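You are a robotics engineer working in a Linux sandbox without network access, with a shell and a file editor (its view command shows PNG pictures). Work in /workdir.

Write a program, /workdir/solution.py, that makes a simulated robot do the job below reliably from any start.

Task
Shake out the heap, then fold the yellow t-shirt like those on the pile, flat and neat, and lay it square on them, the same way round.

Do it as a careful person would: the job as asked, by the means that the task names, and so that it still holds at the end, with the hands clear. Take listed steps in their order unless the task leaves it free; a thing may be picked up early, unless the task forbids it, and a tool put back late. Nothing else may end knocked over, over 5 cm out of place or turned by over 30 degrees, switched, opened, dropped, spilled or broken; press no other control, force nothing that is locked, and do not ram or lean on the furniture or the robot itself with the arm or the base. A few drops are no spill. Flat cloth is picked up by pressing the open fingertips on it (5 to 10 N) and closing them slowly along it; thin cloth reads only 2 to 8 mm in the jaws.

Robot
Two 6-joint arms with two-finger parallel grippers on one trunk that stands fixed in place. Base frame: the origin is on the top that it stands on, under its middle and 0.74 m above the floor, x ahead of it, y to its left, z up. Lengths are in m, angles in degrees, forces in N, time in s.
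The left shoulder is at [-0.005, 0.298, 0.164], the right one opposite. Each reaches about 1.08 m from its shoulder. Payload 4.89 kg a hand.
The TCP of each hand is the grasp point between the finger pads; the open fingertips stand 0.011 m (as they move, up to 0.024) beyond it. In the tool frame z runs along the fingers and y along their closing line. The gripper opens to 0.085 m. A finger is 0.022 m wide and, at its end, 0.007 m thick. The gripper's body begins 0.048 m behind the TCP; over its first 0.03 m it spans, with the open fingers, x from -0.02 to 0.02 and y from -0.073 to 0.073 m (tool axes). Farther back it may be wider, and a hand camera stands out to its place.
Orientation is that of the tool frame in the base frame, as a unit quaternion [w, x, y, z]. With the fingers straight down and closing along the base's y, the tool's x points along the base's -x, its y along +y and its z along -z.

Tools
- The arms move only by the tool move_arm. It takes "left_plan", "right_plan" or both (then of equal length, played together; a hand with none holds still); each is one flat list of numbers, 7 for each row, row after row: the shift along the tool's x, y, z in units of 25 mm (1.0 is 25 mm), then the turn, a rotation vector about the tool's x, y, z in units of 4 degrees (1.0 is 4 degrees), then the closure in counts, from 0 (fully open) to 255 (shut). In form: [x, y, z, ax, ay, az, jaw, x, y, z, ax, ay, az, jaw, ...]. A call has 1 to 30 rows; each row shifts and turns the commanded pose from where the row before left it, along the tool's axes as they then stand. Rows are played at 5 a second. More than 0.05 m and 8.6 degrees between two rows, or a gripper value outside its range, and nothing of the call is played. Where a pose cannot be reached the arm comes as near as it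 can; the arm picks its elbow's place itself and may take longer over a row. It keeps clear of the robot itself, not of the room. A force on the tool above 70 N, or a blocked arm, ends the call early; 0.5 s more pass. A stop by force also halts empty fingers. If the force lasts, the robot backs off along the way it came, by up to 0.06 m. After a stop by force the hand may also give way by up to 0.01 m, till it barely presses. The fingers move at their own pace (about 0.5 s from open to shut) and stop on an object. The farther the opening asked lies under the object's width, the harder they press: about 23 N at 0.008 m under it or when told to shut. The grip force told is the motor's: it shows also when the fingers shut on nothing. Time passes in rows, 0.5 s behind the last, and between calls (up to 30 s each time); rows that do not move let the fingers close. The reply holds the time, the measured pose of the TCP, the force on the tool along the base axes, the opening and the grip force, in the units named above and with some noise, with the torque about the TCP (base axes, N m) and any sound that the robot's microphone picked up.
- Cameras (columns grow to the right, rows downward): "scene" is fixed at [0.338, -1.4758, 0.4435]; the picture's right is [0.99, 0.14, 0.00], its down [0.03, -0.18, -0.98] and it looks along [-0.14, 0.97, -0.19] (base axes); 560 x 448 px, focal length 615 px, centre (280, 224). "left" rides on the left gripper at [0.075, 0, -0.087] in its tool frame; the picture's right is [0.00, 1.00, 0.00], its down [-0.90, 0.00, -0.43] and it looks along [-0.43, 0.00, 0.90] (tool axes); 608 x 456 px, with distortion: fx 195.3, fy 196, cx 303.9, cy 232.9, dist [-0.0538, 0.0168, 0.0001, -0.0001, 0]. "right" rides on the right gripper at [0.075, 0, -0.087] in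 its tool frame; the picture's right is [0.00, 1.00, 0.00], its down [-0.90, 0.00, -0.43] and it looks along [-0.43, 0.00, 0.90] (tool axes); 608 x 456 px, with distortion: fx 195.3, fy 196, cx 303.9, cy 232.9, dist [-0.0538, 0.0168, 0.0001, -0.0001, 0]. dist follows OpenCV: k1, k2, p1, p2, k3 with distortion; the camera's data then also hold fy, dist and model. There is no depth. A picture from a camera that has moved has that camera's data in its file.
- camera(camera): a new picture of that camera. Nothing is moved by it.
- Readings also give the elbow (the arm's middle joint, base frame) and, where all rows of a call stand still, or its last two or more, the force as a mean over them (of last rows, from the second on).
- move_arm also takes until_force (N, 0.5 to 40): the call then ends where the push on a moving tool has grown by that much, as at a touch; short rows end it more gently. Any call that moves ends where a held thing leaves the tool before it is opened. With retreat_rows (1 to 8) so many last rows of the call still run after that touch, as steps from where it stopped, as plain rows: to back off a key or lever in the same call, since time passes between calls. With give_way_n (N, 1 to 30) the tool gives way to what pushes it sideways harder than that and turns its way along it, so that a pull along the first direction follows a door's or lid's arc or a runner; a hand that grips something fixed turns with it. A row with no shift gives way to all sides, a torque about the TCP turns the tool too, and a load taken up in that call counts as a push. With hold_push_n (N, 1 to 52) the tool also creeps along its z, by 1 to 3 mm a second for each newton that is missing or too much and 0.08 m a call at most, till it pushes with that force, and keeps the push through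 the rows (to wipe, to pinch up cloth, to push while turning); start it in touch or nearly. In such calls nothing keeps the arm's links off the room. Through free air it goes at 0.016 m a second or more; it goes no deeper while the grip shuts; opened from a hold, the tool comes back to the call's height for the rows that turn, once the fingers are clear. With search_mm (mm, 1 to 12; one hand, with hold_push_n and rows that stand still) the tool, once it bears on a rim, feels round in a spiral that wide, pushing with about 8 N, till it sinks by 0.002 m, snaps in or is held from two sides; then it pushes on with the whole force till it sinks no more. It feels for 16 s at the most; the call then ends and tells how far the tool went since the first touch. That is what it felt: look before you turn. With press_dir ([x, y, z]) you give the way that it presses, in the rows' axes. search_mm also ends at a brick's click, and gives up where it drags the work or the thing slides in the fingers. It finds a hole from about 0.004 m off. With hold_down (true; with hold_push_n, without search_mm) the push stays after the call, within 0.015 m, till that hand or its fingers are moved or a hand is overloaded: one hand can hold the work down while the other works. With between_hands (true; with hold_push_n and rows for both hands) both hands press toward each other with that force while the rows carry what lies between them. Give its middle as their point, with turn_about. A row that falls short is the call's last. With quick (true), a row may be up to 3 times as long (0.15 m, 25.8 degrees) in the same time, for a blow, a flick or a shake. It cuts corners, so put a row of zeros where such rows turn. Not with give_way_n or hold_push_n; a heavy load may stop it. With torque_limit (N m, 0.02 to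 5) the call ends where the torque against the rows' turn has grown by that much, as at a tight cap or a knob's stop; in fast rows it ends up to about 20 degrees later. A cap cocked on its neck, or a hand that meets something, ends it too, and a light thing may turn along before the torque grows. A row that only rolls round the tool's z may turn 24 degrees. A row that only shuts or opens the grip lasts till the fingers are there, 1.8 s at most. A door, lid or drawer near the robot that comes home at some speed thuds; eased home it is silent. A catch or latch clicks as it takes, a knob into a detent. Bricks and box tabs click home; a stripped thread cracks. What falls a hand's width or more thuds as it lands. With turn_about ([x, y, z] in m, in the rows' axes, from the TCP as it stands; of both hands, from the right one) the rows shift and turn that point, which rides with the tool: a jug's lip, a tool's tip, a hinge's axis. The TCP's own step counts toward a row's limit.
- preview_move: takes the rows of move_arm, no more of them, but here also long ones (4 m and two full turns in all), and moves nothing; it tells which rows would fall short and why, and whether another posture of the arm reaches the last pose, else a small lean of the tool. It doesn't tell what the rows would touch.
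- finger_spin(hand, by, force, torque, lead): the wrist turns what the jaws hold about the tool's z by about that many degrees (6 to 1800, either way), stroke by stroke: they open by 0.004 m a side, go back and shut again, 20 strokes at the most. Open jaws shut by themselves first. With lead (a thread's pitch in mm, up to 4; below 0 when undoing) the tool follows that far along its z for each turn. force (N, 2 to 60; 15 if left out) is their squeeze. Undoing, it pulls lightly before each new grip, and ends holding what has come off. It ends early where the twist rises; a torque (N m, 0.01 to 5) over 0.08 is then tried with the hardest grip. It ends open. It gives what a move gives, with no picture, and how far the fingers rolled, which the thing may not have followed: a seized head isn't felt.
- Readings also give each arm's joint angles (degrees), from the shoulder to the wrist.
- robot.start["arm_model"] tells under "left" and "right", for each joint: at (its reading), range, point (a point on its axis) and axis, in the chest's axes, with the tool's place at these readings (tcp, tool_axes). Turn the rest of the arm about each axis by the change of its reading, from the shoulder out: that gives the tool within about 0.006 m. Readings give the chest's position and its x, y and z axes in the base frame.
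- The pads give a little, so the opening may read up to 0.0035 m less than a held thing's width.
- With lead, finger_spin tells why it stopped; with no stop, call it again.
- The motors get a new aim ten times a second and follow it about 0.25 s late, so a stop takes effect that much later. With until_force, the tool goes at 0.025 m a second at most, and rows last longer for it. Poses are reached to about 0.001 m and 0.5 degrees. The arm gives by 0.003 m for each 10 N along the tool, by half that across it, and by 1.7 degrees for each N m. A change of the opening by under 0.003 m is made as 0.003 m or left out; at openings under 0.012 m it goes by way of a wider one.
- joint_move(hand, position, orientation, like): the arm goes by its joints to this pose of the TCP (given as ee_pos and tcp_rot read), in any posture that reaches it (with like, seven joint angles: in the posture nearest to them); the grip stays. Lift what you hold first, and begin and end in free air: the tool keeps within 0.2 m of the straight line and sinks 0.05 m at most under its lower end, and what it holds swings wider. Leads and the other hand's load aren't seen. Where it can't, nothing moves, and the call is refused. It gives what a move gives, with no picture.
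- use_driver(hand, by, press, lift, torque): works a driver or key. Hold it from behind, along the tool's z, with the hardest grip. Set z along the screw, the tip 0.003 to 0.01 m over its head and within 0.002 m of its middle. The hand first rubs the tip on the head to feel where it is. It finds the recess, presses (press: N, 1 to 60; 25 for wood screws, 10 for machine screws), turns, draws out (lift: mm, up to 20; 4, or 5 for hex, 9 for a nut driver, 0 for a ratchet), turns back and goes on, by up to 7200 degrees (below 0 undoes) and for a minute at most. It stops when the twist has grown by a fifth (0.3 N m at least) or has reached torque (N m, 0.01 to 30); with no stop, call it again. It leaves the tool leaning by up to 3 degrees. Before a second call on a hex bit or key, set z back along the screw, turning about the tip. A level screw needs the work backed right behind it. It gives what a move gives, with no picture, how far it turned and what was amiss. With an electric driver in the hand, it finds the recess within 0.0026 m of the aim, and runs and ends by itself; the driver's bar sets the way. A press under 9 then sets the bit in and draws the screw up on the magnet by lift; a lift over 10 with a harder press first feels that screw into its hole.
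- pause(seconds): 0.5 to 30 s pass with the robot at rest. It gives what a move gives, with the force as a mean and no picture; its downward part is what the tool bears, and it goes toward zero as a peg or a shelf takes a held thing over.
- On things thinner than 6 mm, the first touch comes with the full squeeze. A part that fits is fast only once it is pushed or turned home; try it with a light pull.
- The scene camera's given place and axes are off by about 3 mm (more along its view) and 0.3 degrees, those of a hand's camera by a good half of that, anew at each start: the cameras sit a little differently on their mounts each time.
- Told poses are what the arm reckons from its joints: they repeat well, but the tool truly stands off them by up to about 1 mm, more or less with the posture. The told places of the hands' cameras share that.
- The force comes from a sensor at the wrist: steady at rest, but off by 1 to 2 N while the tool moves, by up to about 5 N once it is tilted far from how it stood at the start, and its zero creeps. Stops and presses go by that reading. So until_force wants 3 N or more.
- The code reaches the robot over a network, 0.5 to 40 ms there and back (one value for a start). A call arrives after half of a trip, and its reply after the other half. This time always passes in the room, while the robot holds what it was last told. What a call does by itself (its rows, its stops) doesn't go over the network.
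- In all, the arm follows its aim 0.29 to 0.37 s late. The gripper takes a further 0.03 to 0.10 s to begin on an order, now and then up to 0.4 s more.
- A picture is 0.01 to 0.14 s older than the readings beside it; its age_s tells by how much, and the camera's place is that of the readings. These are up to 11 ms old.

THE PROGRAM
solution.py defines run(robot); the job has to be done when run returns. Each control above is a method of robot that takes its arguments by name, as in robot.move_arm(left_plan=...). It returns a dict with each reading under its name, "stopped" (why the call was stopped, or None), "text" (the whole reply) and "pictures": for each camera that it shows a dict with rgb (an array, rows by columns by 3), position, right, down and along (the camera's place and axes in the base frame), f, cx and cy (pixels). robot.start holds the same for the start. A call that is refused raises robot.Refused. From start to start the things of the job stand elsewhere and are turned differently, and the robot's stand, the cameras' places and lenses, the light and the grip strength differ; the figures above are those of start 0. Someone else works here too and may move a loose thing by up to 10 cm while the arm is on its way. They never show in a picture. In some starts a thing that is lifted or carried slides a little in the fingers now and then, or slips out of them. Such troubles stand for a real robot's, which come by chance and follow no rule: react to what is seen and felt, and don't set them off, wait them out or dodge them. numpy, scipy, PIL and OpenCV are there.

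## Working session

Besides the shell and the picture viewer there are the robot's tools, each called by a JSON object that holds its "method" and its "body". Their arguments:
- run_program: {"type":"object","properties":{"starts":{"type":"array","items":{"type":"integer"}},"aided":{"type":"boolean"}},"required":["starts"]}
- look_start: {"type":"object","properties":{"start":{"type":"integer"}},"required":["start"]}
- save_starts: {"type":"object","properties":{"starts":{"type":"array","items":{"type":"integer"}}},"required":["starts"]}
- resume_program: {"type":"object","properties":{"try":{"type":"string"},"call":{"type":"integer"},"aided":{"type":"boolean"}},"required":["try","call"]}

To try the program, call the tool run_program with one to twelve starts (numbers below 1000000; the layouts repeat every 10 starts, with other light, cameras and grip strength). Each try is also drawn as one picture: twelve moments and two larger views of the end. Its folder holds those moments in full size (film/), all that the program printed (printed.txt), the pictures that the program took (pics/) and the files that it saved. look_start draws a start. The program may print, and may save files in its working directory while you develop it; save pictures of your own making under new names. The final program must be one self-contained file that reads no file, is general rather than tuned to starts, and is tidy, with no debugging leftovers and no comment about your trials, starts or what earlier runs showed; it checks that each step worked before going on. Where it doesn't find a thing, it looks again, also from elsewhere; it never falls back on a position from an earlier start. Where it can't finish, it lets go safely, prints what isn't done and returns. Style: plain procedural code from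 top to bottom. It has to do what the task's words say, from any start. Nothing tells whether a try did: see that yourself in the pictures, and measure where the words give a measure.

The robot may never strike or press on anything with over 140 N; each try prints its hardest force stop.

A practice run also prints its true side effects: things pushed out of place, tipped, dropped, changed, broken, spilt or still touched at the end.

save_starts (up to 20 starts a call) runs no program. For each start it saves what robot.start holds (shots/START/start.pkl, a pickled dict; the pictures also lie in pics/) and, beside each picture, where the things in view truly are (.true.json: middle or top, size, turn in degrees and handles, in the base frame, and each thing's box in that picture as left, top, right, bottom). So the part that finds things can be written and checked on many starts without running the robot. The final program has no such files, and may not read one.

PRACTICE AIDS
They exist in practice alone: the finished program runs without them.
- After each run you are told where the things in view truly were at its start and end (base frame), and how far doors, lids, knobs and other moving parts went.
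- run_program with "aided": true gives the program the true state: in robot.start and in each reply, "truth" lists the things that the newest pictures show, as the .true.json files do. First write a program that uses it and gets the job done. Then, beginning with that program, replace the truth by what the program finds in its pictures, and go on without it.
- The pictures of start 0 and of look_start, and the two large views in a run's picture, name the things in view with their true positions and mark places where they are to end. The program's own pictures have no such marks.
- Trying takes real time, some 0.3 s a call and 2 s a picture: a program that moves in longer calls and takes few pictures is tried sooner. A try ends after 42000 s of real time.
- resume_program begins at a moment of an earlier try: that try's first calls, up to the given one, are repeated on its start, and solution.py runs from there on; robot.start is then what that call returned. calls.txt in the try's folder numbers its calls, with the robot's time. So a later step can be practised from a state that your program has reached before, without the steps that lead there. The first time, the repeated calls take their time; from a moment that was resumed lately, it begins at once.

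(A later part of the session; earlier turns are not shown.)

{"method": "run_program", "body": {"starts": [24,25,26,27,28,29,30,31,32,33,38,39], "aided": true}}

```text
start 24: the program ran to its end; ended at 34 s after 28 calls; force stops 0; side effects: none; picture: runs/011_start24/film.png
truly, at the start (base frame, m): yellow t-shirt middle [0.137, -0.201, 0.03], its own corners (two of the hem, then the upper outer ends) [[0.145, -0.272, 0.002], [0.139, -0.217, 0.001], [0.239, -0.165, 0.001], [0.062, -0.261, 0.001]], the middle of its top edge [0.164, -0.114, 0.004], 20% lying open
truly, at the end (base frame, m): yellow t-shirt middle [0.137, -0.201, 0.03], its own corners (two of the hem, then the upper outer ends) [[0.145, -0.272, 0.002], [0.139, -0.217, 0.001], [0.239, -0.165, 0.001], [0.062, -0.261, 0.001]], the middle of its top edge [0.164, -0.114, 0.004], 20% lying open; folded yellow t-shirt middle [0.099, 0.179, 0.031], turned -77.0 degrees
l [0.4856, -0.1069, 0.0243] F [1.1, -2.5, 5.8] 0.0000 | r [0.3427, -0.1352, 0.0242] F [-2.3, -3.3, 7.0] 0.0000
  23.5   116 #13      draw_onto_pile 20 | l [0.4886, 0.356, 0.0457] F [0.1, -0.1, 0.1] 0.0000 | r [0.3529, 0.3008, 0.0462] F [0.8, 0.2, -0.1] 0.0000
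  28.1   139 #17      draw_onto_pile 19 | l [-0.0048, 0.221, 0.0783] F [0.3, 0.0, 0.2] 0.0000 | r [0.0364, 0.0838, 0.0774] F [-0.3, 0.0, -0.1] 0.0000
  30.4   151 #21      draw_onto_pile/let_go 6 | l [-0.0071, 0.2112, 0.1677] F [0.1, -0.5, 0.1] 0.0159 | r [0.044, 0.078, 0.1661] F [-0.1, -0.2, 0.1] 0.0159
  33.9   168 #26     truth {'name': 'yellow t-shirt', 'centre': [0.137, -0.201, 0.03], 'top_z': 0.098, 'own_corners': [[0.145, -0.272, 0.002], [0.139, -0.217, 0.001], [0.239, -0.165, 0.001], [0.062, -0.261, 0.001]], 'lies_open': 0.2, 'neck': [0.164, -0.114, 0.004]}
  33.9   168 #26     truth {'name': 'folded yellow t-shirt', 'centre': [0.099, 0.179, 0.031], 'size': [0.189, 0.229, 0.021], 'yaw': -77.0, 'tilt': 0, 'foot_top_z': [0.021, 0.042]}
  33.9   168 #26     truth {'name': 'folded yellow t-shirt', 'centre': [0.098, 0.188, 0.01], 'size': [0.189, 0.229, 0.021], 'yaw': -80.0, 'tilt': 0, 'foot_top_z': [-0.002, 0.022]}
  33.9   168 #26     on pile None
  33.9   170 #27     truth {'name': 'yellow t-shirt', 'centre': [0.137, -0.201, 0.03], 'top_z': 0.098, 'own_corners': [[0.145, -0.272, 0.002], [0.139, -0.217, 0.001], [0.239, -0.165, 0.001], [0.062, -0.261, 0.001]], 'lies_open': 0.2, 'neck': [0.164, -0.114, 0.004]}
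  33.9   170 #27     truth {'name': 'folded yellow t-shirt', 'centre': [0.099, 0.179, 0.031], 'size': [0.189, 0.229, 0.021], 'yaw': -77.0, 'tilt': 0, 'foot_top_z': [0.021, 0.042]}
  33.9   170 #27     truth {'name': 'folded yellow t-shirt', 'centre': [0.098, 0.188, 0.01], 'size': [0.189, 0.229, 0.021], 'yaw': -80.0, 'tilt': 0, 'foot_top_z': [-0.002, 0.022]}
  33.9   171 #28     truth {'name': 'yellow t-shirt', 'centre': [0.137, -0.201, 0.03], 'top_z': 0.098, 'own_corners': [[0.145, -0.272, 0.002], [0.139, -0.217, 0.001], [0.239, -0.165, 0.001], [0.062, -0.261, 0.001]], 'lies_open': 0.2, 'neck': [0.164, -0.114, 0.004]}
  33.9   171 #28     truth {'name': 'folded yellow t-shirt', 'centre': [0.099, 0.179, 0.031], 'size': [0.189, 0.229, 0.021], 'yaw': -77.0, 'tilt': 0, 'foot_top_z': [0.021, 0.042]}
  33.9   171 #28     truth {'name': 'folded yellow t-shirt', 'centre': [0.098, 0.188, 0.01], 'size': [0.189, 0.229, 0.021], 'yaw': -80.0, 'tilt': 0, 'foot_top_z': [-0.002, 0.022]}
  33.9   171 #28  end

start 25: the program ran to its end; ended at 36 s after 28 calls; force stops 0; side effects: none; picture: runs/011_start25/film.png
truly, at the start (base frame, m): yellow t-shirt middle [0.166, -0.209, 0.03], its own corners (two of the hem, then the upper outer ends) [[0.203, -0.225, 0.001], [0.151, -0.228, 0.001], [0.053, -0.229, 0.001], [0.206, -0.15, 0.001]], the middle of its top edge [0.147, -0.223, 0.046], 20% lying open
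truly, at the end (base frame, m): yellow t-shirt middle [0.166, -0.209, 0.03], its own corners (two of the hem, then the upper outer ends) [[0.203, -0.225, 0.001], [0.151, -0.228, 0.001], [0.053, -0.229, 0.001], [0.206, -0.15, 0.001]], the middle of its top edge [0.147, -0.223, 0.046], 20% lying open; folded yellow t-shirt middle [0.123, 0.176, 0.031], turned -81.0 degrees; folded yellow t-shirt middle [0.122, 0.185, 0.01], turned -83.0 degrees
h 6 | l [0.4842, -0.1069, 0.0239] F [-1.5, -1.6, 7.1] 0.0000 | r [0.3427, -0.1353, 0.0245] F [-1.0, 0.0, 7.3] 0.0000
  24.5   130 #13      draw_onto_pile 21 | l [0.5246, 0.3207, 0.047] F [0.6, 0.4, 0.4] 0.0000 | r [0.3751, 0.2831, 0.0441] F [-2.1, 0.6, -1.0] 0.0000
  29.4   157 #17      draw_onto_pile 20 | l [0.0267, 0.2242, 0.0781] F [0.9, 0.6, 0.2] 0.0000 | r [0.054, 0.081, 0.0788] F [0.9, 0.9, -0.7] 0.0000
  31.6   169 #21      draw_onto_pile/let_go 5 | l [0.0076, 0.2171, 0.1396] F [0.4, 0.6, -0.8] 0.0161 | r [0.0355, 0.0761, 0.1408] F [0.7, 1.1, -0.3] 0.0161
  35.4   190 #26     truth {'name': 'yellow t-shirt', 'centre': [0.166, -0.209, 0.03], 'top_z': 0.097, 'own_corners': [[0.203, -0.225, 0.001], [0.151, -0.228, 0.001], [0.053, -0.229, 0.001], [0.206, -0.15, 0.001]], 'lies_open': 0.2, 'neck': [0.147, -0.223, 0.046]}
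  35.4   190 #26     truth {'name': 'folded yellow t-shirt', 'centre': [0.123, 0.176, 0.031], 'size': [0.189, 0.229, 0.021], 'yaw': -81.0, 'tilt': 0, 'foot_top_z': [0.021, 0.042]}
  35.4   190 #26     truth {'name': 'folded yellow t-shirt', 'centre': [0.122, 0.185, 0.01], 'size': [0.189, 0.229, 0.021], 'yaw': -83.0, 'tilt': 0, 'foot_top_z': [-0.002, 0.022]}
  35.4   190 #26     on pile None
  35.4   192 #27     truth {'name': 'yellow t-shirt', 'centre': [0.166, -0.209, 0.03], 'top_z': 0.097, 'own_corners': [[0.203, -0.225, 0.001], [0.151, -0.228, 0.001], [0.053, -0.229, 0.001], [0.206, -0.15, 0.001]], 'lies_open': 0.2, 'neck': [0.147, -0.223, 0.046]}
  35.4   192 #27     truth {'name': 'folded yellow t-shirt', 'centre': [0.123, 0.176, 0.031], 'size': [0.189, 0.229, 0.021], 'yaw': -81.0, 'tilt': 0, 'foot_top_z': [0.021, 0.042]}
  35.4   192 #27     truth {'name': 'folded yellow t-shirt', 'centre': [0.122, 0.185, 0.01], 'size': [0.189, 0.229, 0.021], 'yaw': -83.0, 'tilt': 0, 'foot_top_z': [-0.002, 0.022]}
  35.4   194 #28     truth {'name': 'yellow t-shirt', 'centre': [0.166, -0.209, 0.03], 'top_z': 0.097, 'own_corners': [[0.203, -0.225, 0.001], [0.151, -0.228, 0.001], [0.053, -0.229, 0.001], [0.206, -0.15, 0.001]], 'lies_open': 0.2, 'neck': [0.147, -0.223, 0.046]}
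  35.4   194 #28     truth {'name': 'folded yellow t-shirt', 'centre': [0.123, 0.176, 0.031], 'size': [0.189, 0.229, 0.021], 'yaw': -81.0, 'tilt': 0, 'foot_top_z': [0.021, 0.042]}
  35.4   194 #28     truth {'name': 'folded yellow t-shirt', 'centre': [0.122, 0.185, 0.01], 'size': [0.189, 0.229, 0.021], 'yaw': -83.0, 'tilt': 0, 'foot_top_z': [-0.002, 0.022]}
  35.4   194 #28  end

start 26: the program ran to its end; ended at 35 s after 28 calls; force stops 0; side effects: none; picture: runs/011_start26/film.png
truly, at the start (base frame, m): yellow t-shirt middle [0.137, -0.201, 0.03], its own corners (two of the hem, then the upper outer ends) [[0.145, -0.272, 0.002], [0.139, -0.217, 0.001], [0.239, -0.165, 0.001], [0.062, -0.261, 0.001]], the middle of its top edge [0.164, -0.114, 0.004], 20% lying open
truly, at the end (base frame, m): yellow t-shirt middle [0.137, -0.201, 0.03], its own corners (two of the hem, then the upper outer ends) [[0.145, -0.272, 0.002], [0.139, -0.217, 0.001], [0.239, -0.165, 0.001], [0.062, -0.261, 0.001]], the middle of its top edge [0.164, -0.114, 0.004], 20% lying open; folded yellow t-shirt middle [0.123, 0.204, 0.031], turned -93.0 degrees; folded yellow t-shirt middle [0.121, 0.205, 0.01], turned -96.0 degrees
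| l [0.4852, -0.1066, 0.0237] F [0.8, -3.1, 6.3] 0.0000 | r [0.3428, -0.1357, 0.0243] F [-0.3, -1.9, 5.9] 0.0000
  24.6   114 #13      draw_onto_pile 19 | l [0.4719, 0.3043, 0.0484] F [0.2, 0.3, 0.5] 0.0000 | r [0.3516, 0.2277, 0.0496] F [1.7, 0.4, -1.4] 0.0000
  29.1   137 #17      draw_onto_pile 18 | l [0.0299, 0.2698, 0.0753] F [0.1, 0.6, 0.2] 0.0000 | r [0.0331, 0.1261, 0.0759] F [1.6, 0.3, -0.5] 0.0000
  31.3   150 #21      draw_onto_pile/let_go 6 | l [0.0182, 0.2509, 0.1593] F [0.1, 0.3, 0.0] 0.0160 | r [0.0394, 0.1127, 0.1638] F [0.9, 0.9, -1.5] 0.0160
  34.7   169 #26     truth {'name': 'yellow t-shirt', 'centre': [0.137, -0.201, 0.03], 'top_z': 0.098, 'own_corners': [[0.145, -0.272, 0.002], [0.139, -0.217, 0.001], [0.239, -0.165, 0.001], [0.062, -0.261, 0.001]], 'lies_open': 0.2, 'neck': [0.164, -0.114, 0.004]}
  34.7   169 #26     truth {'name': 'folded yellow t-shirt', 'centre': [0.123, 0.204, 0.031], 'size': [0.189, 0.229, 0.021], 'yaw': -93.0, 'tilt': 0, 'foot_top_z': [0.021, 0.042]}
  34.7   169 #26     truth {'name': 'folded yellow t-shirt', 'centre': [0.121, 0.205, 0.01], 'size': [0.189, 0.229, 0.021], 'yaw': -96.0, 'tilt': 0, 'foot_top_z': [-0.002, 0.022]}
  34.7   169 #26     on pile None
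  34.7   171 #27     truth {'name': 'yellow t-shirt', 'centre': [0.137, -0.201, 0.03], 'top_z': 0.098, 'own_corners': [[0.145, -0.272, 0.002], [0.139, -0.217, 0.001], [0.239, -0.165, 0.001], [0.062, -0.261, 0.001]], 'lies_open': 0.2, 'neck': [0.164, -0.114, 0.004]}
  34.7   171 #27     truth {'name': 'folded yellow t-shirt', 'centre': [0.123, 0.204, 0.031], 'size': [0.189, 0.229, 0.021], 'yaw': -93.0, 'tilt': 0, 'foot_top_z': [0.021, 0.042]}
  34.7   171 #27     truth {'name': 'folded yellow t-shirt', 'centre': [0.121, 0.205, 0.01], 'size': [0.189, 0.229, 0.021], 'yaw': -96.0, 'tilt': 0, 'foot_top_z': [-0.002, 0.022]}
  34.7   174 #28     truth {'name': 'yellow t-shirt', 'centre': [0.137, -0.201, 0.03], 'top_z': 0.098, 'own_corners': [[0.145, -0.272, 0.002], [0.139, -0.217, 0.001], [0.239, -0.165, 0.001], [0.062, -0.261, 0.001]], 'lies_open': 0.2, 'neck': [0.164, -0.114, 0.004]}
  34.7   174 #28     truth {'name': 'folded yellow t-shirt', 'centre': [0.123, 0.204, 0.031], 'size': [0.189, 0.229, 0.021], 'yaw': -93.0, 'tilt': 0, 'foot_top_z': [0.021, 0.042]}
  34.7   174 #28     truth {'name': 'folded yellow t-shirt', 'centre': [0.121, 0.205, 0.01], 'size': [0.189, 0.229, 0.021], 'yaw': -96.0, 'tilt': 0, 'foot_top_z': [-0.002, 0.022]}
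  34.7   174 #28  end

start 27: the program ran to its end; ended at 35 s after 28 calls; force stops 0; side effects: none; picture: runs/011_start27/film.png
truly, at the start (base frame, m): yellow t-shirt middle [0.137, -0.201, 0.03], its own corners (two of the hem, then the upper outer ends) [[0.145, -0.272, 0.002], [0.139, -0.217, 0.001], [0.239, -0.165, 0.001], [0.062, -0.261, 0.001]], the middle of its top edge [0.164, -0.115, 0.004], 20% lying open
truly, at the end (base frame, m): yellow t-shirt middle [0.137, -0.201, 0.03], its own corners (two of the hem, then the upper outer ends) [[0.145, -0.272, 0.002], [0.139, -0.217, 0.001], [0.239, -0.165, 0.001], [0.062, -0.261, 0.001]], the middle of its top edge [0.164, -0.115, 0.004], 20% lying open; folded yellow t-shirt middle [0.122, 0.216, 0.031], turned -76.0 degrees; folded yellow t-shirt middle [0.12, 0.225, 0.01], turned -78.0 degrees
 6 | l [0.4696, -0.1095, 0.025] F [0.0, -1.3, 6.8] 0.0000 | r [0.3413, -0.1361, 0.0242] F [-1.6, -1.2, 6.1] 0.0000
  24.1   130 #13      draw_onto_pile 22 | l [0.5096, 0.3899, 0.047] F [0.0, 0.4, -0.4] 0.0000 | r [0.3832, 0.3499, 0.0467] F [0.1, 0.0, -0.8] 0.0000
  29.2   155 #17      draw_onto_pile 21 | l [0.0241, 0.237, 0.0782] F [0.0, 1.2, -1.1] 0.0000 | r [0.0669, 0.1156, 0.0774] F [0.5, -0.1, 0.9] 0.0000
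  31.6   168 #21      draw_onto_pile/let_go 5 | l [0.0045, 0.2281, 0.1396] F [-0.5, 1.2, -1.2] 0.0161 | r [0.0501, 0.1065, 0.1387] F [0.2, 0.2, 1.1] 0.0161
  35.1   185 #26     truth {'name': 'yellow t-shirt', 'centre': [0.137, -0.201, 0.03], 'top_z': 0.098, 'own_corners': [[0.145, -0.272, 0.002], [0.139, -0.217, 0.001], [0.239, -0.165, 0.001], [0.062, -0.261, 0.001]], 'lies_open': 0.2, 'neck': [0.164, -0.115, 0.004]}
  35.1   185 #26     truth {'name': 'folded yellow t-shirt', 'centre': [0.122, 0.216, 0.031], 'size': [0.189, 0.229, 0.021], 'yaw': -76.0, 'tilt': 0, 'foot_top_z': [0.021, 0.042]}
  35.1   185 #26     truth {'name': 'folded yellow t-shirt', 'centre': [0.12, 0.225, 0.01], 'size': [0.189, 0.229, 0.021], 'yaw': -78.0, 'tilt': 0, 'foot_top_z': [-0.002, 0.022]}
  35.1   185 #26     on pile None
  35.1   187 #27     truth {'name': 'yellow t-shirt', 'centre': [0.137, -0.201, 0.03], 'top_z': 0.098, 'own_corners': [[0.145, -0.272, 0.002], [0.139, -0.217, 0.001], [0.239, -0.165, 0.001], [0.062, -0.261, 0.001]], 'lies_open': 0.2, 'neck': [0.164, -0.115, 0.004]}
  35.1   187 #27     truth {'name': 'folded yellow t-shirt', 'centre': [0.122, 0.216, 0.031], 'size': [0.189, 0.229, 0.021], 'yaw': -76.0, 'tilt': 0, 'foot_top_z': [0.021, 0.042]}
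  35.1   187 #27     truth {'name': 'folded yellow t-shirt', 'centre': [0.12, 0.225, 0.01], 'size': [0.189, 0.229, 0.021], 'yaw': -78.0, 'tilt': 0, 'foot_top_z': [-0.002, 0.022]}
  35.1   189 #28     truth {'name': 'yellow t-shirt', 'centre': [0.137, -0.201, 0.03], 'top_z': 0.098, 'own_corners': [[0.145, -0.272, 0.002], [0.139, -0.217, 0.001], [0.239, -0.165, 0.001], [0.062, -0.261, 0.001]], 'lies_open': 0.2, 'neck': [0.164, -0.115, 0.004]}
  35.1   189 #28     truth {'name': 'folded yellow t-shirt', 'centre': [0.122, 0.216, 0.031], 'size': [0.189, 0.229, 0.021], 'yaw': -76.0, 'tilt': 0, 'foot_top_z': [0.021, 0.042]}
  35.1   189 #28     truth {'name': 'folded yellow t-shirt', 'centre': [0.12, 0.225, 0.01], 'size': [0.189, 0.229, 0.021], 'yaw': -78.0, 'tilt': 0, 'foot_top_z': [-0.002, 0.022]}
  35.1   189 #28  end

start 28: the program ran to its end; ended at 32 s after 28 calls; force stops 0; side effects: none; picture: runs/011_start28/film.png
truly, at the start (base frame, m): yellow t-shirt middle [0.137, -0.201, 0.03], its own corners (two of the hem, then the upper outer ends) [[0.145, -0.272, 0.002], [0.139, -0.217, 0.001], [0.239, -0.165, 0.001], [0.062, -0.261, 0.001]], the middle of its top edge [0.164, -0.115, 0.004], 20% lying open
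truly, at the end (base frame, m): yellow t-shirt middle [0.137, -0.201, 0.03], its own corners (two of the hem, then the upper outer ends) [[0.145, -0.272, 0.002], [0.139, -0.217, 0.001], [0.239, -0.165, 0.001], [0.062, -0.261, 0.001]], the middle of its top edge [0.164, -0.115, 0.004], 20% lying open; folded yellow t-shirt middle [0.148, 0.191, 0.031], turned -111.0 degrees; folded yellow t-shirt middle [0.146, 0.198, 0.01], turned -114.0 degrees
 -0.1102, 0.0249] F [1.8, -0.5, 6.0] 0.0000 | r [0.3412, -0.1356, 0.0253] F [-3.8, -2.6, 7.5] 0.0000
  21.9   120 #13      draw_onto_pile 17 | l [0.4917, 0.1731, 0.0456] F [0.0, -0.5, -0.1] 0.0000 | r [0.3659, 0.1357, 0.0465] F [0.1, -1.6, -1.0] 0.0000
  26.1   142 #17      draw_onto_pile 16 | l [0.0815, 0.2664, 0.0746] F [0.0, -0.8, 0.7] 0.0000 | r [0.0472, 0.1436, 0.074] F [1.6, -0.4, -1.4] 0.0000
  28.3   153 #21      draw_onto_pile/let_go 6 | l [0.072, 0.2509, 0.1613] F [-0.2, -0.7, 0.3] 0.0160 | r [0.0585, 0.1244, 0.1581] F [1.0, -0.3, -2.0] 0.0160
  31.8   169 #26     truth {'name': 'yellow t-shirt', 'centre': [0.137, -0.201, 0.03], 'top_z': 0.098, 'own_corners': [[0.145, -0.272, 0.002], [0.139, -0.217, 0.001], [0.239, -0.165, 0.001], [0.062, -0.261, 0.001]], 'lies_open': 0.2, 'neck': [0.164, -0.115, 0.004]}
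  31.8   169 #26     truth {'name': 'folded yellow t-shirt', 'centre': [0.148, 0.191, 0.031], 'size': [0.189, 0.229, 0.021], 'yaw': -111.0, 'tilt': 0, 'foot_top_z': [0.021, 0.042]}
  31.8   169 #26     truth {'name': 'folded yellow t-shirt', 'centre': [0.146, 0.198, 0.01], 'size': [0.189, 0.229, 0.021], 'yaw': -114.0, 'tilt': 0, 'foot_top_z': [-0.002, 0.022]}
  31.8   169 #26     on pile None
  31.8   171 #27     truth {'name': 'yellow t-shirt', 'centre': [0.137, -0.201, 0.03], 'top_z': 0.098, 'own_corners': [[0.145, -0.272, 0.002], [0.139, -0.217, 0.001], [0.239, -0.165, 0.001], [0.062, -0.261, 0.001]], 'lies_open': 0.2, 'neck': [0.164, -0.115, 0.004]}
  31.8   171 #27     truth {'name': 'folded yellow t-shirt', 'centre': [0.148, 0.191, 0.031], 'size': [0.189, 0.229, 0.021], 'yaw': -111.0, 'tilt': 0, 'foot_top_z': [0.021, 0.042]}
  31.8   171 #27     truth {'name': 'folded yellow t-shirt', 'centre': [0.146, 0.198, 0.01], 'size': [0.189, 0.229, 0.021], 'yaw': -114.0, 'tilt': 0, 'foot_top_z': [-0.002, 0.022]}
  31.8   172 #28     truth {'name': 'yellow t-shirt', 'centre': [0.137, -0.201, 0.03], 'top_z': 0.098, 'own_corners': [[0.145, -0.272, 0.002], [0.139, -0.217, 0.001], [0.239, -0.165, 0.001], [0.062, -0.261, 0.001]], 'lies_open': 0.2, 'neck': [0.164, -0.115, 0.004]}
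  31.8   172 #28     truth {'name': 'folded yellow t-shirt', 'centre': [0.148, 0.191, 0.031], 'size': [0.189, 0.229, 0.021], 'yaw': -111.0, 'tilt': 0, 'foot_top_z': [0.021, 0.042]}
  31.8   172 #28     truth {'name': 'folded yellow t-shirt', 'centre': [0.146, 0.198, 0.01], 'size': [0.189, 0.229, 0.021], 'yaw': -114.0, 'tilt': 0, 'foot_top_z': [-0.002, 0.022]}
  31.8   172 #28  end

start 29: the program ran to its end; ended at 34 s after 28 calls; force stops 0; side effects: none; picture: runs/011_start29/film.png
truly, at the start (base frame, m): yellow t-shirt middle [0.137, -0.201, 0.03], its own corners (two of the hem, then the upper outer ends) [[0.145, -0.272, 0.002], [0.139, -0.217, 0.001], [0.239, -0.165, 0.001], [0.062, -0.261, 0.001]], the middle of its top edge [0.164, -0.114, 0.004], 20% lying open
truly, at the end (base frame, m): yellow t-shirt middle [0.137, -0.201, 0.03], its own corners (two of the hem, then the upper outer ends) [[0.145, -0.272, 0.002], [0.139, -0.217, 0.001], [0.239, -0.165, 0.001], [0.062, -0.261, 0.001]], the middle of its top edge [0.164, -0.114, 0.004], 20% lying open; folded yellow t-shirt middle [0.117, 0.197, 0.031], turned -72.0 degrees; folded yellow t-shirt middle [0.115, 0.204, 0.01], turned -75.0 degrees
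[0.4848, -0.1058, 0.0243] F [-1.7, 0.7, 7.2] 0.0000 | r [0.3432, -0.1348, 0.0246] F [-0.4, -0.8, 5.2] 0.0000
  23.1   118 #13      draw_onto_pile 21 | l [0.4844, 0.4242, 0.0449] F [0.9, -0.5, 0.6] 0.0000 | r [0.3509, 0.3559, 0.0464] F [-0.2, -1.3, -0.7] 0.0000
  28.0   140 #17      draw_onto_pile 20 | l [0.0122, 0.2281, 0.0787] F [1.8, -1.3, 1.6] 0.0000 | r [0.0631, 0.0931, 0.0765] F [1.4, 0.1, 0.5] 0.0000
  30.1   152 #21      draw_onto_pile/let_go 5 | l [-0.0069, 0.2183, 0.1406] F [0.5, -1.1, 0.6] 0.0158 | r [0.0469, 0.0853, 0.139] F [0.5, -0.4, 0.1] 0.0158
  33.9   170 #26     truth {'name': 'yellow t-shirt', 'centre': [0.137, -0.201, 0.03], 'top_z': 0.098, 'own_corners': [[0.145, -0.272, 0.002], [0.139, -0.217, 0.001], [0.239, -0.165, 0.001], [0.062, -0.261, 0.001]], 'lies_open': 0.2, 'neck': [0.164, -0.114, 0.004]}
  33.9   170 #26     truth {'name': 'folded yellow t-shirt', 'centre': [0.117, 0.197, 0.031], 'size': [0.189, 0.229, 0.021], 'yaw': -72.0, 'tilt': 0, 'foot_top_z': [0.021, 0.042]}
  33.9   170 #26     truth {'name': 'folded yellow t-shirt', 'centre': [0.115, 0.204, 0.01], 'size': [0.189, 0.229, 0.021], 'yaw': -75.0, 'tilt': 0, 'foot_top_z': [-0.002, 0.022]}
  33.9   170 #26     on pile None
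  33.9   172 #27     truth {'name': 'yellow t-shirt', 'centre': [0.137, -0.201, 0.03], 'top_z': 0.098, 'own_corners': [[0.145, -0.272, 0.002], [0.139, -0.217, 0.001], [0.239, -0.165, 0.001], [0.062, -0.261, 0.001]], 'lies_open': 0.2, 'neck': [0.164, -0.114, 0.004]}
  33.9   172 #27     truth {'name': 'folded yellow t-shirt', 'centre': [0.117, 0.197, 0.031], 'size': [0.189, 0.229, 0.021], 'yaw': -72.0, 'tilt': 0, 'foot_top_z': [0.021, 0.042]}
  33.9   172 #27     truth {'name': 'folded yellow t-shirt', 'centre': [0.115, 0.204, 0.01], 'size': [0.189, 0.229, 0.021], 'yaw': -75.0, 'tilt': 0, 'foot_top_z': [-0.002, 0.022]}
  33.9   174 #28     truth {'name': 'yellow t-shirt', 'centre': [0.137, -0.201, 0.03], 'top_z': 0.098, 'own_corners': [[0.145, -0.272, 0.002], [0.139, -0.217, 0.001], [0.239, -0.165, 0.001], [0.062, -0.261, 0.001]], 'lies_open': 0.2, 'neck': [0.164, -0.114, 0.004]}
  33.9   174 #28     truth {'name': 'folded yellow t-shirt', 'centre': [0.117, 0.197, 0.031], 'size': [0.189, 0.229, 0.021], 'yaw': -72.0, 'tilt': 0, 'foot_top_z': [0.021, 0.042]}
  33.9   174 #28     truth {'name': 'folded yellow t-shirt', 'centre': [0.115, 0.204, 0.01], 'size': [0.189, 0.229, 0.021], 'yaw': -75.0, 'tilt': 0, 'foot_top_z': [-0.002, 0.022]}
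  33.9   174 #28  end

start 30: the program ran to its end; ended at 32 s after 28 calls; force stops 0; side effects: none; picture: runs/011_start30/film.png
truly, at the start (base frame, m): yellow t-shirt middle [0.166, -0.209, 0.03], its own corners (two of the hem, then the upper outer ends) [[0.203, -0.225, 0.001], [0.151, -0.228, 0.001], [0.053, -0.229, 0.001], [0.206, -0.15, 0.001]], the middle of its top edge [0.147, -0.223, 0.046], 20% lying open
truly, at the end (base frame, m): yellow t-shirt middle [0.166, -0.209, 0.03], its own corners (two of the hem, then the upper outer ends) [[0.203, -0.225, 0.001], [0.151, -0.228, 0.001], [0.053, -0.229, 0.001], [0.206, -0.15, 0.001]], the middle of its top edge [0.147, -0.223, 0.046], 20% lying open; folded yellow t-shirt middle [0.151, 0.176, 0.031], turned -105.0 degrees; folded yellow t-shirt middle [0.149, 0.179, 0.01], turned -107.0 degrees
, -0.1055, 0.0243] F [-0.1, -1.3, 8.6] 0.0000 | r [0.3432, -0.1353, 0.0241] F [0.3, 0.2, 5.4] 0.0000
  21.9   120 #13      draw_onto_pile 17 | l [0.4823, 0.2219, 0.0476] F [0.9, 0.5, 0.4] 0.0000 | r [0.3572, 0.1521, 0.0482] F [-0.1, -0.7, -0.6] 0.0000
  26.1   141 #17      draw_onto_pile 16 | l [0.0811, 0.2617, 0.0763] F [-0.2, -0.1, 0.4] 0.0000 | r [0.051, 0.1248, 0.0771] F [-0.5, -0.1, -1.3] 0.0000
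  28.6   154 #21      draw_onto_pile/let_go 6 | l [0.0772, 0.2469, 0.1632] F [-0.7, -0.2, -0.2] 0.0160 | r [0.0569, 0.1091, 0.1636] F [-0.7, 0.1, -1.9] 0.0160
  32.1   171 #26     truth {'name': 'yellow t-shirt', 'centre': [0.166, -0.209, 0.03], 'top_z': 0.097, 'own_corners': [[0.203, -0.225, 0.001], [0.151, -0.228, 0.001], [0.053, -0.229, 0.001], [0.206, -0.15, 0.001]], 'lies_open': 0.2, 'neck': [0.147, -0.223, 0.046]}
  32.1   171 #26     truth {'name': 'folded yellow t-shirt', 'centre': [0.151, 0.176, 0.031], 'size': [0.189, 0.229, 0.021], 'yaw': -105.0, 'tilt': 0, 'foot_top_z': [0.021, 0.042]}
  32.1   171 #26     truth {'name': 'folded yellow t-shirt', 'centre': [0.149, 0.179, 0.01], 'size': [0.189, 0.229, 0.021], 'yaw': -107.0, 'tilt': 0, 'foot_top_z': [-0.002, 0.022]}
  32.1   171 #26     on pile None
  32.1   173 #27     truth {'name': 'yellow t-shirt', 'centre': [0.166, -0.209, 0.03], 'top_z': 0.097, 'own_corners': [[0.203, -0.225, 0.001], [0.151, -0.228, 0.001], [0.053, -0.229, 0.001], [0.206, -0.15, 0.001]], 'lies_open': 0.2, 'neck': [0.147, -0.223, 0.046]}
  32.1   173 #27     truth {'name': 'folded yellow t-shirt', 'centre': [0.151, 0.176, 0.031], 'size': [0.189, 0.229, 0.021], 'yaw': -105.0, 'tilt': 0, 'foot_top_z': [0.021, 0.042]}
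  32.1   173 #27     truth {'name': 'folded yellow t-shirt', 'centre': [0.149, 0.179, 0.01], 'size': [0.189, 0.229, 0.021], 'yaw': -107.0, 'tilt': 0, 'foot_top_z': [-0.002, 0.022]}
  32.1   175 #28     truth {'name': 'yellow t-shirt', 'centre': [0.166, -0.209, 0.03], 'top_z': 0.097, 'own_corners': [[0.203, -0.225, 0.001], [0.151, -0.228, 0.001], [0.053, -0.229, 0.001], [0.206, -0.15, 0.001]], 'lies_open': 0.2, 'neck': [0.147, -0.223, 0.046]}
  32.1   175 #28     truth {'name': 'folded yellow t-shirt', 'centre': [0.151, 0.176, 0.031], 'size': [0.189, 0.229, 0.021], 'yaw': -105.0, 'tilt': 0, 'foot_top_z': [0.021, 0.042]}
  32.1   175 #28     truth {'name': 'folded yellow t-shirt', 'centre': [0.149, 0.179, 0.01], 'size': [0.189, 0.229, 0.021], 'yaw': -107.0, 'tilt': 0, 'foot_top_z': [-0.002, 0.022]}
  32.1   175 #28  end

start 31: the program ran to its end; ended at 33 s after 28 calls; force stops 0; side effects: none; picture: runs/011_start31/film.png
truly, at the start (base frame, m): yellow t-shirt middle [0.166, -0.209, 0.03], its own corners (two of the hem, then the upper outer ends) [[0.203, -0.225, 0.001], [0.151, -0.228, 0.001], [0.053, -0.229, 0.001], [0.206, -0.15, 0.001]], the middle of its top edge [0.147, -0.223, 0.046], 20% lying open
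truly, at the end (base frame, m): yellow t-shirt middle [0.166, -0.209, 0.03], its own corners (two of the hem, then the upper outer ends) [[0.203, -0.225, 0.001], [0.151, -0.228, 0.001], [0.053, -0.229, 0.001], [0.206, -0.15, 0.001]], the middle of its top edge [0.147, -0.223, 0.046], 20% lying open; folded yellow t-shirt middle [0.109, 0.188, 0.031], turned -93.0 degrees; folded yellow t-shirt middle [0.108, 0.189, 0.01], turned -95.0 degrees
 | l [0.4855, -0.1074, 0.0239] F [1.0, -4.1, 6.8] 0.0000 | r [0.3436, -0.1352, 0.0238] F [-1.2, -0.7, 7.1] 0.0000
  22.3   113 #13      draw_onto_pile 18 | l [0.4801, 0.2941, 0.0473] F [0.4, -0.3, 0.0] 0.0000 | r [0.3514, 0.2254, 0.0487] F [0.4, 0.5, 0.7] 0.0000
  26.7   134 #17      draw_onto_pile 17 | l [0.0226, 0.2574, 0.0761] F [0.6, -0.5, -0.6] 0.0000 | r [0.0269, 0.113, 0.0773] F [1.3, 1.1, -0.5] 0.0000
  28.9   146 #21      draw_onto_pile/let_go 5 | l [0.0012, 0.2537, 0.137] F [-0.2, -0.4, -0.7] 0.0160 | r [0.013, 0.1149, 0.1384] F [-0.2, 1.0, 0.6] 0.0160
  32.7   166 #26     truth {'name': 'yellow t-shirt', 'centre': [0.166, -0.209, 0.03], 'top_z': 0.097, 'own_corners': [[0.203, -0.225, 0.001], [0.151, -0.228, 0.001], [0.053, -0.229, 0.001], [0.206, -0.15, 0.001]], 'lies_open': 0.2, 'neck': [0.147, -0.223, 0.046]}
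  32.7   166 #26     truth {'name': 'folded yellow t-shirt', 'centre': [0.109, 0.188, 0.031], 'size': [0.189, 0.229, 0.021], 'yaw': -93.0, 'tilt': 0, 'foot_top_z': [0.021, 0.042]}
  32.7   166 #26     truth {'name': 'folded yellow t-shirt', 'centre': [0.108, 0.189, 0.01], 'size': [0.189, 0.229, 0.021], 'yaw': -95.0, 'tilt': 0, 'foot_top_z': [-0.002, 0.022]}
  32.7   166 #26     on pile None
  32.7   168 #27     truth {'name': 'yellow t-shirt', 'centre': [0.166, -0.209, 0.03], 'top_z': 0.097, 'own_corners': [[0.203, -0.225, 0.001], [0.151, -0.228, 0.001], [0.053, -0.229, 0.001], [0.206, -0.15, 0.001]], 'lies_open': 0.2, 'neck': [0.147, -0.223, 0.046]}
  32.7   168 #27     truth {'name': 'folded yellow t-shirt', 'centre': [0.109, 0.188, 0.031], 'size': [0.189, 0.229, 0.021], 'yaw': -93.0, 'tilt': 0, 'foot_top_z': [0.021, 0.042]}
  32.7   168 #27     truth {'name': 'folded yellow t-shirt', 'centre': [0.108, 0.189, 0.01], 'size': [0.189, 0.229, 0.021], 'yaw': -95.0, 'tilt': 0, 'foot_top_z': [-0.002, 0.022]}
  32.7   170 #28     truth {'name': 'yellow t-shirt', 'centre': [0.166, -0.209, 0.03], 'top_z': 0.097, 'own_corners': [[0.203, -0.225, 0.001], [0.151, -0.228, 0.001], [0.053, -0.229, 0.001], [0.206, -0.15, 0.001]], 'lies_open': 0.2, 'neck': [0.147, -0.223, 0.046]}
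  32.7   170 #28     truth {'name': 'folded yellow t-shirt', 'centre': [0.109, 0.188, 0.031], 'size': [0.189, 0.229, 0.021], 'yaw': -93.0, 'tilt': 0, 'foot_top_z': [0.021, 0.042]}
  32.7   170 #28     truth {'name': 'folded yellow t-shirt', 'centre': [0.108, 0.189, 0.01], 'size': [0.189, 0.229, 0.021], 'yaw': -95.0, 'tilt': 0, 'foot_top_z': [-0.002, 0.022]}
  32.7   170 #28  end

start 32: the program ran to its end; ended at 30 s after 28 calls; force stops 0; side effects: none; picture: runs/011_start32/film.png
truly, at the start (base frame, m): yellow t-shirt middle [0.166, -0.209, 0.03], its own corners (two of the hem, then the upper outer ends) [[0.203, -0.225, 0.001], [0.151, -0.228, 0.001], [0.053, -0.229, 0.001], [0.206, -0.15, 0.001]], the middle of its top edge [0.147, -0.223, 0.046], 20% lying open
truly, at the end (base frame, m): yellow t-shirt middle [0.166, -0.209, 0.03], its own corners (two of the hem, then the upper outer ends) [[0.203, -0.225, 0.001], [0.151, -0.228, 0.001], [0.053, -0.229, 0.001], [0.206, -0.15, 0.001]], the middle of its top edge [0.147, -0.223, 0.046], 20% lying open; folded yellow t-shirt middle [0.09, 0.182, 0.031], turned -95.0 degrees; folded yellow t-shirt middle [0.088, 0.181, 0.01], turned -98.0 degrees
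 | l [0.4848, -0.1056, 0.0239] F [-0.9, -0.3, 9.8] 0.0000 | r [0.343, -0.1355, 0.0239] F [-1.0, -1.1, 6.1] 0.0000
  19.6    79 #13      draw_onto_pile 17 | l [0.4477, 0.2685, 0.0461] F [-0.5, -0.6, -0.2] 0.0000 | r [0.3209, 0.1964, 0.046] F [-1.4, 0.2, -1.1] 0.0000
  23.8    97 #17      draw_onto_pile 17 | l [0.0037, 0.2489, 0.0755] F [0.3, 0.5, 0.0] 0.0000 | r [0.0058, 0.1127, 0.0755] F [0.3, 0.0, 0.0] 0.0000
  26.1   110 #21      draw_onto_pile/let_go 6 | l [-0.0032, 0.2345, 0.1627] F [0.2, -0.1, -0.7] 0.0159 | r [0.0233, 0.1046, 0.1613] F [0.4, 0.2, -1.0] 0.0159
  29.6   129 #26     truth {'name': 'yellow t-shirt', 'centre': [0.166, -0.209, 0.03], 'top_z': 0.097, 'own_corners': [[0.203, -0.225, 0.001], [0.151, -0.228, 0.001], [0.053, -0.229, 0.001], [0.206, -0.15, 0.001]], 'lies_open': 0.2, 'neck': [0.147, -0.223, 0.046]}
  29.6   129 #26     truth {'name': 'folded yellow t-shirt', 'centre': [0.09, 0.182, 0.031], 'size': [0.189, 0.229, 0.021], 'yaw': -95.0, 'tilt': 0, 'foot_top_z': [0.021, 0.042]}
  29.6   129 #26     truth {'name': 'folded yellow t-shirt', 'centre': [0.088, 0.181, 0.01], 'size': [0.189, 0.229, 0.021], 'yaw': -98.0, 'tilt': 0, 'foot_top_z': [-0.002, 0.022]}
  29.6   130 #26     on pile None
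  29.6   132 #27     truth {'name': 'yellow t-shirt', 'centre': [0.166, -0.209, 0.03], 'top_z': 0.097, 'own_corners': [[0.203, -0.225, 0.001], [0.151, -0.228, 0.001], [0.053, -0.229, 0.001], [0.206, -0.15, 0.001]], 'lies_open': 0.2, 'neck': [0.147, -0.223, 0.046]}
  29.6   132 #27     truth {'name': 'folded yellow t-shirt', 'centre': [0.09, 0.182, 0.031], 'size': [0.189, 0.229, 0.021], 'yaw': -95.0, 'tilt': 0, 'foot_top_z': [0.021, 0.042]}
  29.6   132 #27     truth {'name': 'folded yellow t-shirt', 'centre': [0.088, 0.181, 0.01], 'size': [0.189, 0.229, 0.021], 'yaw': -98.0, 'tilt': 0, 'foot_top_z': [-0.002, 0.022]}
  29.6   134 #28     truth {'name': 'yellow t-shirt', 'centre': [0.166, -0.209, 0.03], 'top_z': 0.097, 'own_corners': [[0.203, -0.225, 0.001], [0.151, -0.228, 0.001], [0.053, -0.229, 0.001], [0.206, -0.15, 0.001]], 'lies_open': 0.2, 'neck': [0.147, -0.223, 0.046]}
  29.6   134 #28     truth {'name': 'folded yellow t-shirt', 'centre': [0.09, 0.182, 0.031], 'size': [0.189, 0.229, 0.021], 'yaw': -95.0, 'tilt': 0, 'foot_top_z': [0.021, 0.042]}
  29.6   134 #28     truth {'name': 'folded yellow t-shirt', 'centre': [0.088, 0.181, 0.01], 'size': [0.189, 0.229, 0.021], 'yaw': -98.0, 'tilt': 0, 'foot_top_z': [-0.002, 0.022]}
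  29.6   134 #28  end

start 33: the program ran to its end; ended at 33 s after 28 calls; force stops 0; side effects: none; picture: runs/011_start33/film.png
truly, at the start (base frame, m): yellow t-shirt middle [0.166, -0.209, 0.03], its own corners (two of the hem, then the upper outer ends) [[0.203, -0.225, 0.001], [0.151, -0.228, 0.001], [0.053, -0.229, 0.001], [0.206, -0.15, 0.001]], the middle of its top edge [0.147, -0.223, 0.046], 20% lying open
truly, at the end (base frame, m): yellow t-shirt middle [0.166, -0.209, 0.03], its own corners (two of the hem, then the upper outer ends) [[0.203, -0.225, 0.001], [0.151, -0.228, 0.001], [0.053, -0.229, 0.001], [0.206, -0.15, 0.001]], the middle of its top edge [0.147, -0.223, 0.046], 20% lying open; folded yellow t-shirt middle [0.13, 0.205, 0.031], turned -107.0 degrees; folded yellow t-shirt middle [0.128, 0.209, 0.01], turned -109.0 degrees
 l [0.4864, -0.1062, 0.0249] F [1.8, -3.3, 5.7] 0.0000 | r [0.3581, -0.1317, 0.025] F [-1.0, -0.7, 6.5] 0.0000
  22.6   123 #13      draw_onto_pile 18 | l [0.4836, 0.2281, 0.047] F [0.2, 0.4, 0.4] 0.0000 | r [0.364, 0.1733, 0.0454] F [-0.1, -0.6, -0.1] 0.0000
  27.1   147 #17      draw_onto_pile 18 | l [0.0583, 0.2852, 0.0724] F [-1.5, -1.5, 0.3] 0.0000 | r [0.0375, 0.1621, 0.074] F [0.2, 1.2, 0.0] 0.0000
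  29.4   159 #21      draw_onto_pile/let_go 5 | l [0.0342, 0.2853, 0.1316] F [-1.7, 0.0, -0.5] 0.0161 | r [0.0217, 0.164, 0.1343] F [-0.1, 1.4, -0.3] 0.0161
  32.9   177 #26     truth {'name': 'yellow t-shirt', 'centre': [0.166, -0.209, 0.03], 'top_z': 0.097, 'own_corners': [[0.203, -0.225, 0.001], [0.151, -0.228, 0.001], [0.053, -0.229, 0.001], [0.206, -0.15, 0.001]], 'lies_open': 0.2, 'neck': [0.147, -0.223, 0.046]}
  32.9   177 #26     truth {'name': 'folded yellow t-shirt', 'centre': [0.13, 0.205, 0.031], 'size': [0.189, 0.229, 0.021], 'yaw': -107.0, 'tilt': 0, 'foot_top_z': [0.021, 0.042]}
  32.9   177 #26     truth {'name': 'folded yellow t-shirt', 'centre': [0.128, 0.209, 0.01], 'size': [0.189, 0.229, 0.021], 'yaw': -109.0, 'tilt': 0, 'foot_top_z': [-0.002, 0.022]}
  32.9   177 #26     on pile None
  32.9   179 #27     truth {'name': 'yellow t-shirt', 'centre': [0.166, -0.209, 0.03], 'top_z': 0.097, 'own_corners': [[0.203, -0.225, 0.001], [0.151, -0.228, 0.001], [0.053, -0.229, 0.001], [0.206, -0.15, 0.001]], 'lies_open': 0.2, 'neck': [0.147, -0.223, 0.046]}
  32.9   179 #27     truth {'name': 'folded yellow t-shirt', 'centre': [0.13, 0.205, 0.031], 'size': [0.189, 0.229, 0.021], 'yaw': -107.0, 'tilt': 0, 'foot_top_z': [0.021, 0.042]}
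  32.9   179 #27     truth {'name': 'folded yellow t-shirt', 'centre': [0.128, 0.209, 0.01], 'size': [0.189, 0.229, 0.021], 'yaw': -109.0, 'tilt': 0, 'foot_top_z': [-0.002, 0.022]}
  32.9   181 #28     truth {'name': 'yellow t-shirt', 'centre': [0.166, -0.209, 0.03], 'top_z': 0.097, 'own_corners': [[0.203, -0.225, 0.001], [0.151, -0.228, 0.001], [0.053, -0.229, 0.001], [0.206, -0.15, 0.001]], 'lies_open': 0.2, 'neck': [0.147, -0.223, 0.046]}
  32.9   181 #28     truth {'name': 'folded yellow t-shirt', 'centre': [0.13, 0.205, 0.031], 'size': [0.189, 0.229, 0.021], 'yaw': -107.0, 'tilt': 0, 'foot_top_z': [0.021, 0.042]}
  32.9   181 #28     truth {'name': 'folded yellow t-shirt', 'centre': [0.128, 0.209, 0.01], 'size': [0.189, 0.229, 0.021], 'yaw': -109.0, 'tilt': 0, 'foot_top_z': [-0.002, 0.022]}
  32.9   181 #28  end

start 38: the program ran to its end; ended at 31 s after 28 calls; force stops 0; side effects: none; picture: runs/011_start38/film.png
truly, at the start (base frame, m): yellow t-shirt middle [0.137, -0.201, 0.03], its own corners (two of the hem, then the upper outer ends) [[0.145, -0.272, 0.002], [0.139, -0.217, 0.001], [0.239, -0.165, 0.001], [0.062, -0.261, 0.001]], the middle of its top edge [0.164, -0.114, 0.004], 20% lying open
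truly, at the end (base frame, m): yellow t-shirt middle [0.137, -0.201, 0.03], its own corners (two of the hem, then the upper outer ends) [[0.145, -0.272, 0.002], [0.139, -0.217, 0.001], [0.239, -0.165, 0.001], [0.062, -0.261, 0.001]], the middle of its top edge [0.164, -0.114, 0.004], 20% lying open; folded yellow t-shirt middle [0.148, 0.191, 0.031], turned -111.0 degrees; folded yellow t-shirt middle [0.146, 0.198, 0.01], turned -114.0 degrees
0.47, -0.1091, 0.0243] F [0.3, -0.3, 6.8] 0.0000 | r [0.3415, -0.1348, 0.025] F [-2.8, -0.4, 9.6] 0.0000
  21.4   108 #13      draw_onto_pile 17 | l [0.4943, 0.1706, 0.0466] F [0.2, 0.0, 0.0] 0.0000 | r [0.3674, 0.1341, 0.047] F [0.2, 0.3, 0.5] 0.0000
  25.4   129 #17      draw_onto_pile 16 | l [0.0815, 0.2659, 0.0767] F [0.2, -0.1, 0.9] 0.0000 | r [0.0477, 0.1408, 0.0748] F [-0.5, -0.3, 0.0] 0.0000
  27.7   141 #21      draw_onto_pile/let_go 6 | l [0.0731, 0.2505, 0.1636] F [-0.6, 0.3, 0.4] 0.0160 | r [0.0587, 0.1208, 0.1574] F [-0.2, -0.9, 0.2] 0.0160
  31.2   158 #26     truth {'name': 'yellow t-shirt', 'centre': [0.137, -0.201, 0.03], 'top_z': 0.098, 'own_corners': [[0.145, -0.272, 0.002], [0.139, -0.217, 0.001], [0.239, -0.165, 0.001], [0.062, -0.261, 0.001]], 'lies_open': 0.2, 'neck': [0.164, -0.114, 0.004]}
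  31.2   158 #26     truth {'name': 'folded yellow t-shirt', 'centre': [0.148, 0.191, 0.031], 'size': [0.189, 0.229, 0.021], 'yaw': -111.0, 'tilt': 0, 'foot_top_z': [0.021, 0.042]}
  31.2   158 #26     truth {'name': 'folded yellow t-shirt', 'centre': [0.146, 0.198, 0.01], 'size': [0.189, 0.229, 0.021], 'yaw': -114.0, 'tilt': 0, 'foot_top_z': [-0.002, 0.022]}
  31.2   158 #26     on pile None
  31.2   160 #27     truth {'name': 'yellow t-shirt', 'centre': [0.137, -0.201, 0.03], 'top_z': 0.098, 'own_corners': [[0.145, -0.272, 0.002], [0.139, -0.217, 0.001], [0.239, -0.165, 0.001], [0.062, -0.261, 0.001]], 'lies_open': 0.2, 'neck': [0.164, -0.114, 0.004]}
  31.2   160 #27     truth {'name': 'folded yellow t-shirt', 'centre': [0.148, 0.191, 0.031], 'size': [0.189, 0.229, 0.021], 'yaw': -111.0, 'tilt': 0, 'foot_top_z': [0.021, 0.042]}
  31.2   160 #27     truth {'name': 'folded yellow t-shirt', 'centre': [0.146, 0.198, 0.01], 'size': [0.189, 0.229, 0.021], 'yaw': -114.0, 'tilt': 0, 'foot_top_z': [-0.002, 0.022]}
  31.2   161 #28     truth {'name': 'yellow t-shirt', 'centre': [0.137, -0.201, 0.03], 'top_z': 0.098, 'own_corners': [[0.145, -0.272, 0.002], [0.139, -0.217, 0.001], [0.239, -0.165, 0.001], [0.062, -0.261, 0.001]], 'lies_open': 0.2, 'neck': [0.164, -0.114, 0.004]}
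  31.2   161 #28     truth {'name': 'folded yellow t-shirt', 'centre': [0.148, 0.191, 0.031], 'size': [0.189, 0.229, 0.021], 'yaw': -111.0, 'tilt': 0, 'foot_top_z': [0.021, 0.042]}
  31.2   161 #28     truth {'name': 'folded yellow t-shirt', 'centre': [0.146, 0.198, 0.01], 'size': [0.189, 0.229, 0.021], 'yaw': -114.0, 'tilt': 0, 'foot_top_z': [-0.002, 0.022]}
  31.2   161 #28  end

start 39: the program ran to its end; ended at 35 s after 28 calls; force stops 1, the hardest at 70 N; side effects: none; picture: runs/011_start39/film.png
truly, at the start (base frame, m): yellow t-shirt middle [0.137, -0.201, 0.03], its own corners (two of the hem, then the upper outer ends) [[0.145, -0.272, 0.002], [0.139, -0.217, 0.001], [0.239, -0.165, 0.001], [0.062, -0.261, 0.001]], the middle of its top edge [0.164, -0.114, 0.004], 20% lying open
truly, at the end (base frame, m): yellow t-shirt middle [0.137, -0.201, 0.03], its own corners (two of the hem, then the upper outer ends) [[0.145, -0.272, 0.002], [0.139, -0.217, 0.001], [0.239, -0.165, 0.001], [0.062, -0.261, 0.001]], the middle of its top edge [0.164, -0.114, 0.004], 20% lying open; folded yellow t-shirt middle [0.117, 0.197, 0.031], turned -72.0 degrees; folded yellow t-shirt middle [0.115, 0.204, 0.01], turned -75.0 degrees
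 143 #17      draw_onto_pile 21 | l [0.0089, 0.2307, 0.0783] F [-0.4, -0.2, 0.3] 0.0000 | r [0.0613, 0.0969, 0.0781] F [-0.8, -0.4, -0.6] 0.0000 stops so far: 1, the hardest at 70 N
  31.5   156 #21      draw_onto_pile/let_go 5 | l [-0.0107, 0.221, 0.1399] F [-0.4, -0.7, -0.6] 0.0160 | r [0.0444, 0.0878, 0.1402] F [-0.8, -0.4, -0.7] 0.0160 stops so far: 1, the hardest at 70 N
  35.0   171 #25      look/travel 13 | l [0.2644, 0.1484, 0.3597] F [1.0, -0.4, -0.7] 0.0851 | r [0.4225, -0.5381, 0.3047] F [-0.6, 0.2, -0.6] 0.0401 stops so far: 1, the hardest at 70 N
  35.0   173 #26     truth {'name': 'yellow t-shirt', 'centre': [0.137, -0.201, 0.03], 'top_z': 0.098, 'own_corners': [[0.145, -0.272, 0.002], [0.139, -0.217, 0.001], [0.239, -0.165, 0.001], [0.062, -0.261, 0.001]], 'lies_open': 0.2, 'neck': [0.164, -0.114, 0.004]}
  35.0   173 #26     truth {'name': 'folded yellow t-shirt', 'centre': [0.117, 0.197, 0.031], 'size': [0.189, 0.229, 0.021], 'yaw': -72.0, 'tilt': 0, 'foot_top_z': [0.021, 0.042]}
  35.0   173 #26     truth {'name': 'folded yellow t-shirt', 'centre': [0.115, 0.204, 0.01], 'size': [0.189, 0.229, 0.021], 'yaw': -75.0, 'tilt': 0, 'foot_top_z': [-0.002, 0.022]}
  35.0   173 #26     on pile None
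  35.0   175 #27     truth {'name': 'yellow t-shirt', 'centre': [0.137, -0.201, 0.03], 'top_z': 0.098, 'own_corners': [[0.145, -0.272, 0.002], [0.139, -0.217, 0.001], [0.239, -0.165, 0.001], [0.062, -0.261, 0.001]], 'lies_open': 0.2, 'neck': [0.164, -0.114, 0.004]}
  35.0   175 #27     truth {'name': 'folded yellow t-shirt', 'centre': [0.117, 0.197, 0.031], 'size': [0.189, 0.229, 0.021], 'yaw': -72.0, 'tilt': 0, 'foot_top_z': [0.021, 0.042]}
  35.0   175 #27     truth {'name': 'folded yellow t-shirt', 'centre': [0.115, 0.204, 0.01], 'size': [0.189, 0.229, 0.021], 'yaw': -75.0, 'tilt': 0, 'foot_top_z': [-0.002, 0.022]}
  35.0   177 #28     truth {'name': 'yellow t-shirt', 'centre': [0.137, -0.201, 0.03], 'top_z': 0.098, 'own_corners': [[0.145, -0.272, 0.002], [0.139, -0.217, 0.001], [0.239, -0.165, 0.001], [0.062, -0.261, 0.001]], 'lies_open': 0.2, 'neck': [0.164, -0.114, 0.004]}
  35.0   177 #28     truth {'name': 'folded yellow t-shirt', 'centre': [0.117, 0.197, 0.031], 'size': [0.189, 0.229, 0.021], 'yaw': -72.0, 'tilt': 0, 'foot_top_z': [0.021, 0.042]}
  35.0   177 #28     truth {'name': 'folded yellow t-shirt', 'centre': [0.115, 0.204, 0.01], 'size': [0.189, 0.229, 0.021], 'yaw': -75.0, 'tilt': 0, 'foot_top_z': [-0.002, 0.022]}
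  35.0   177 #28  end
```

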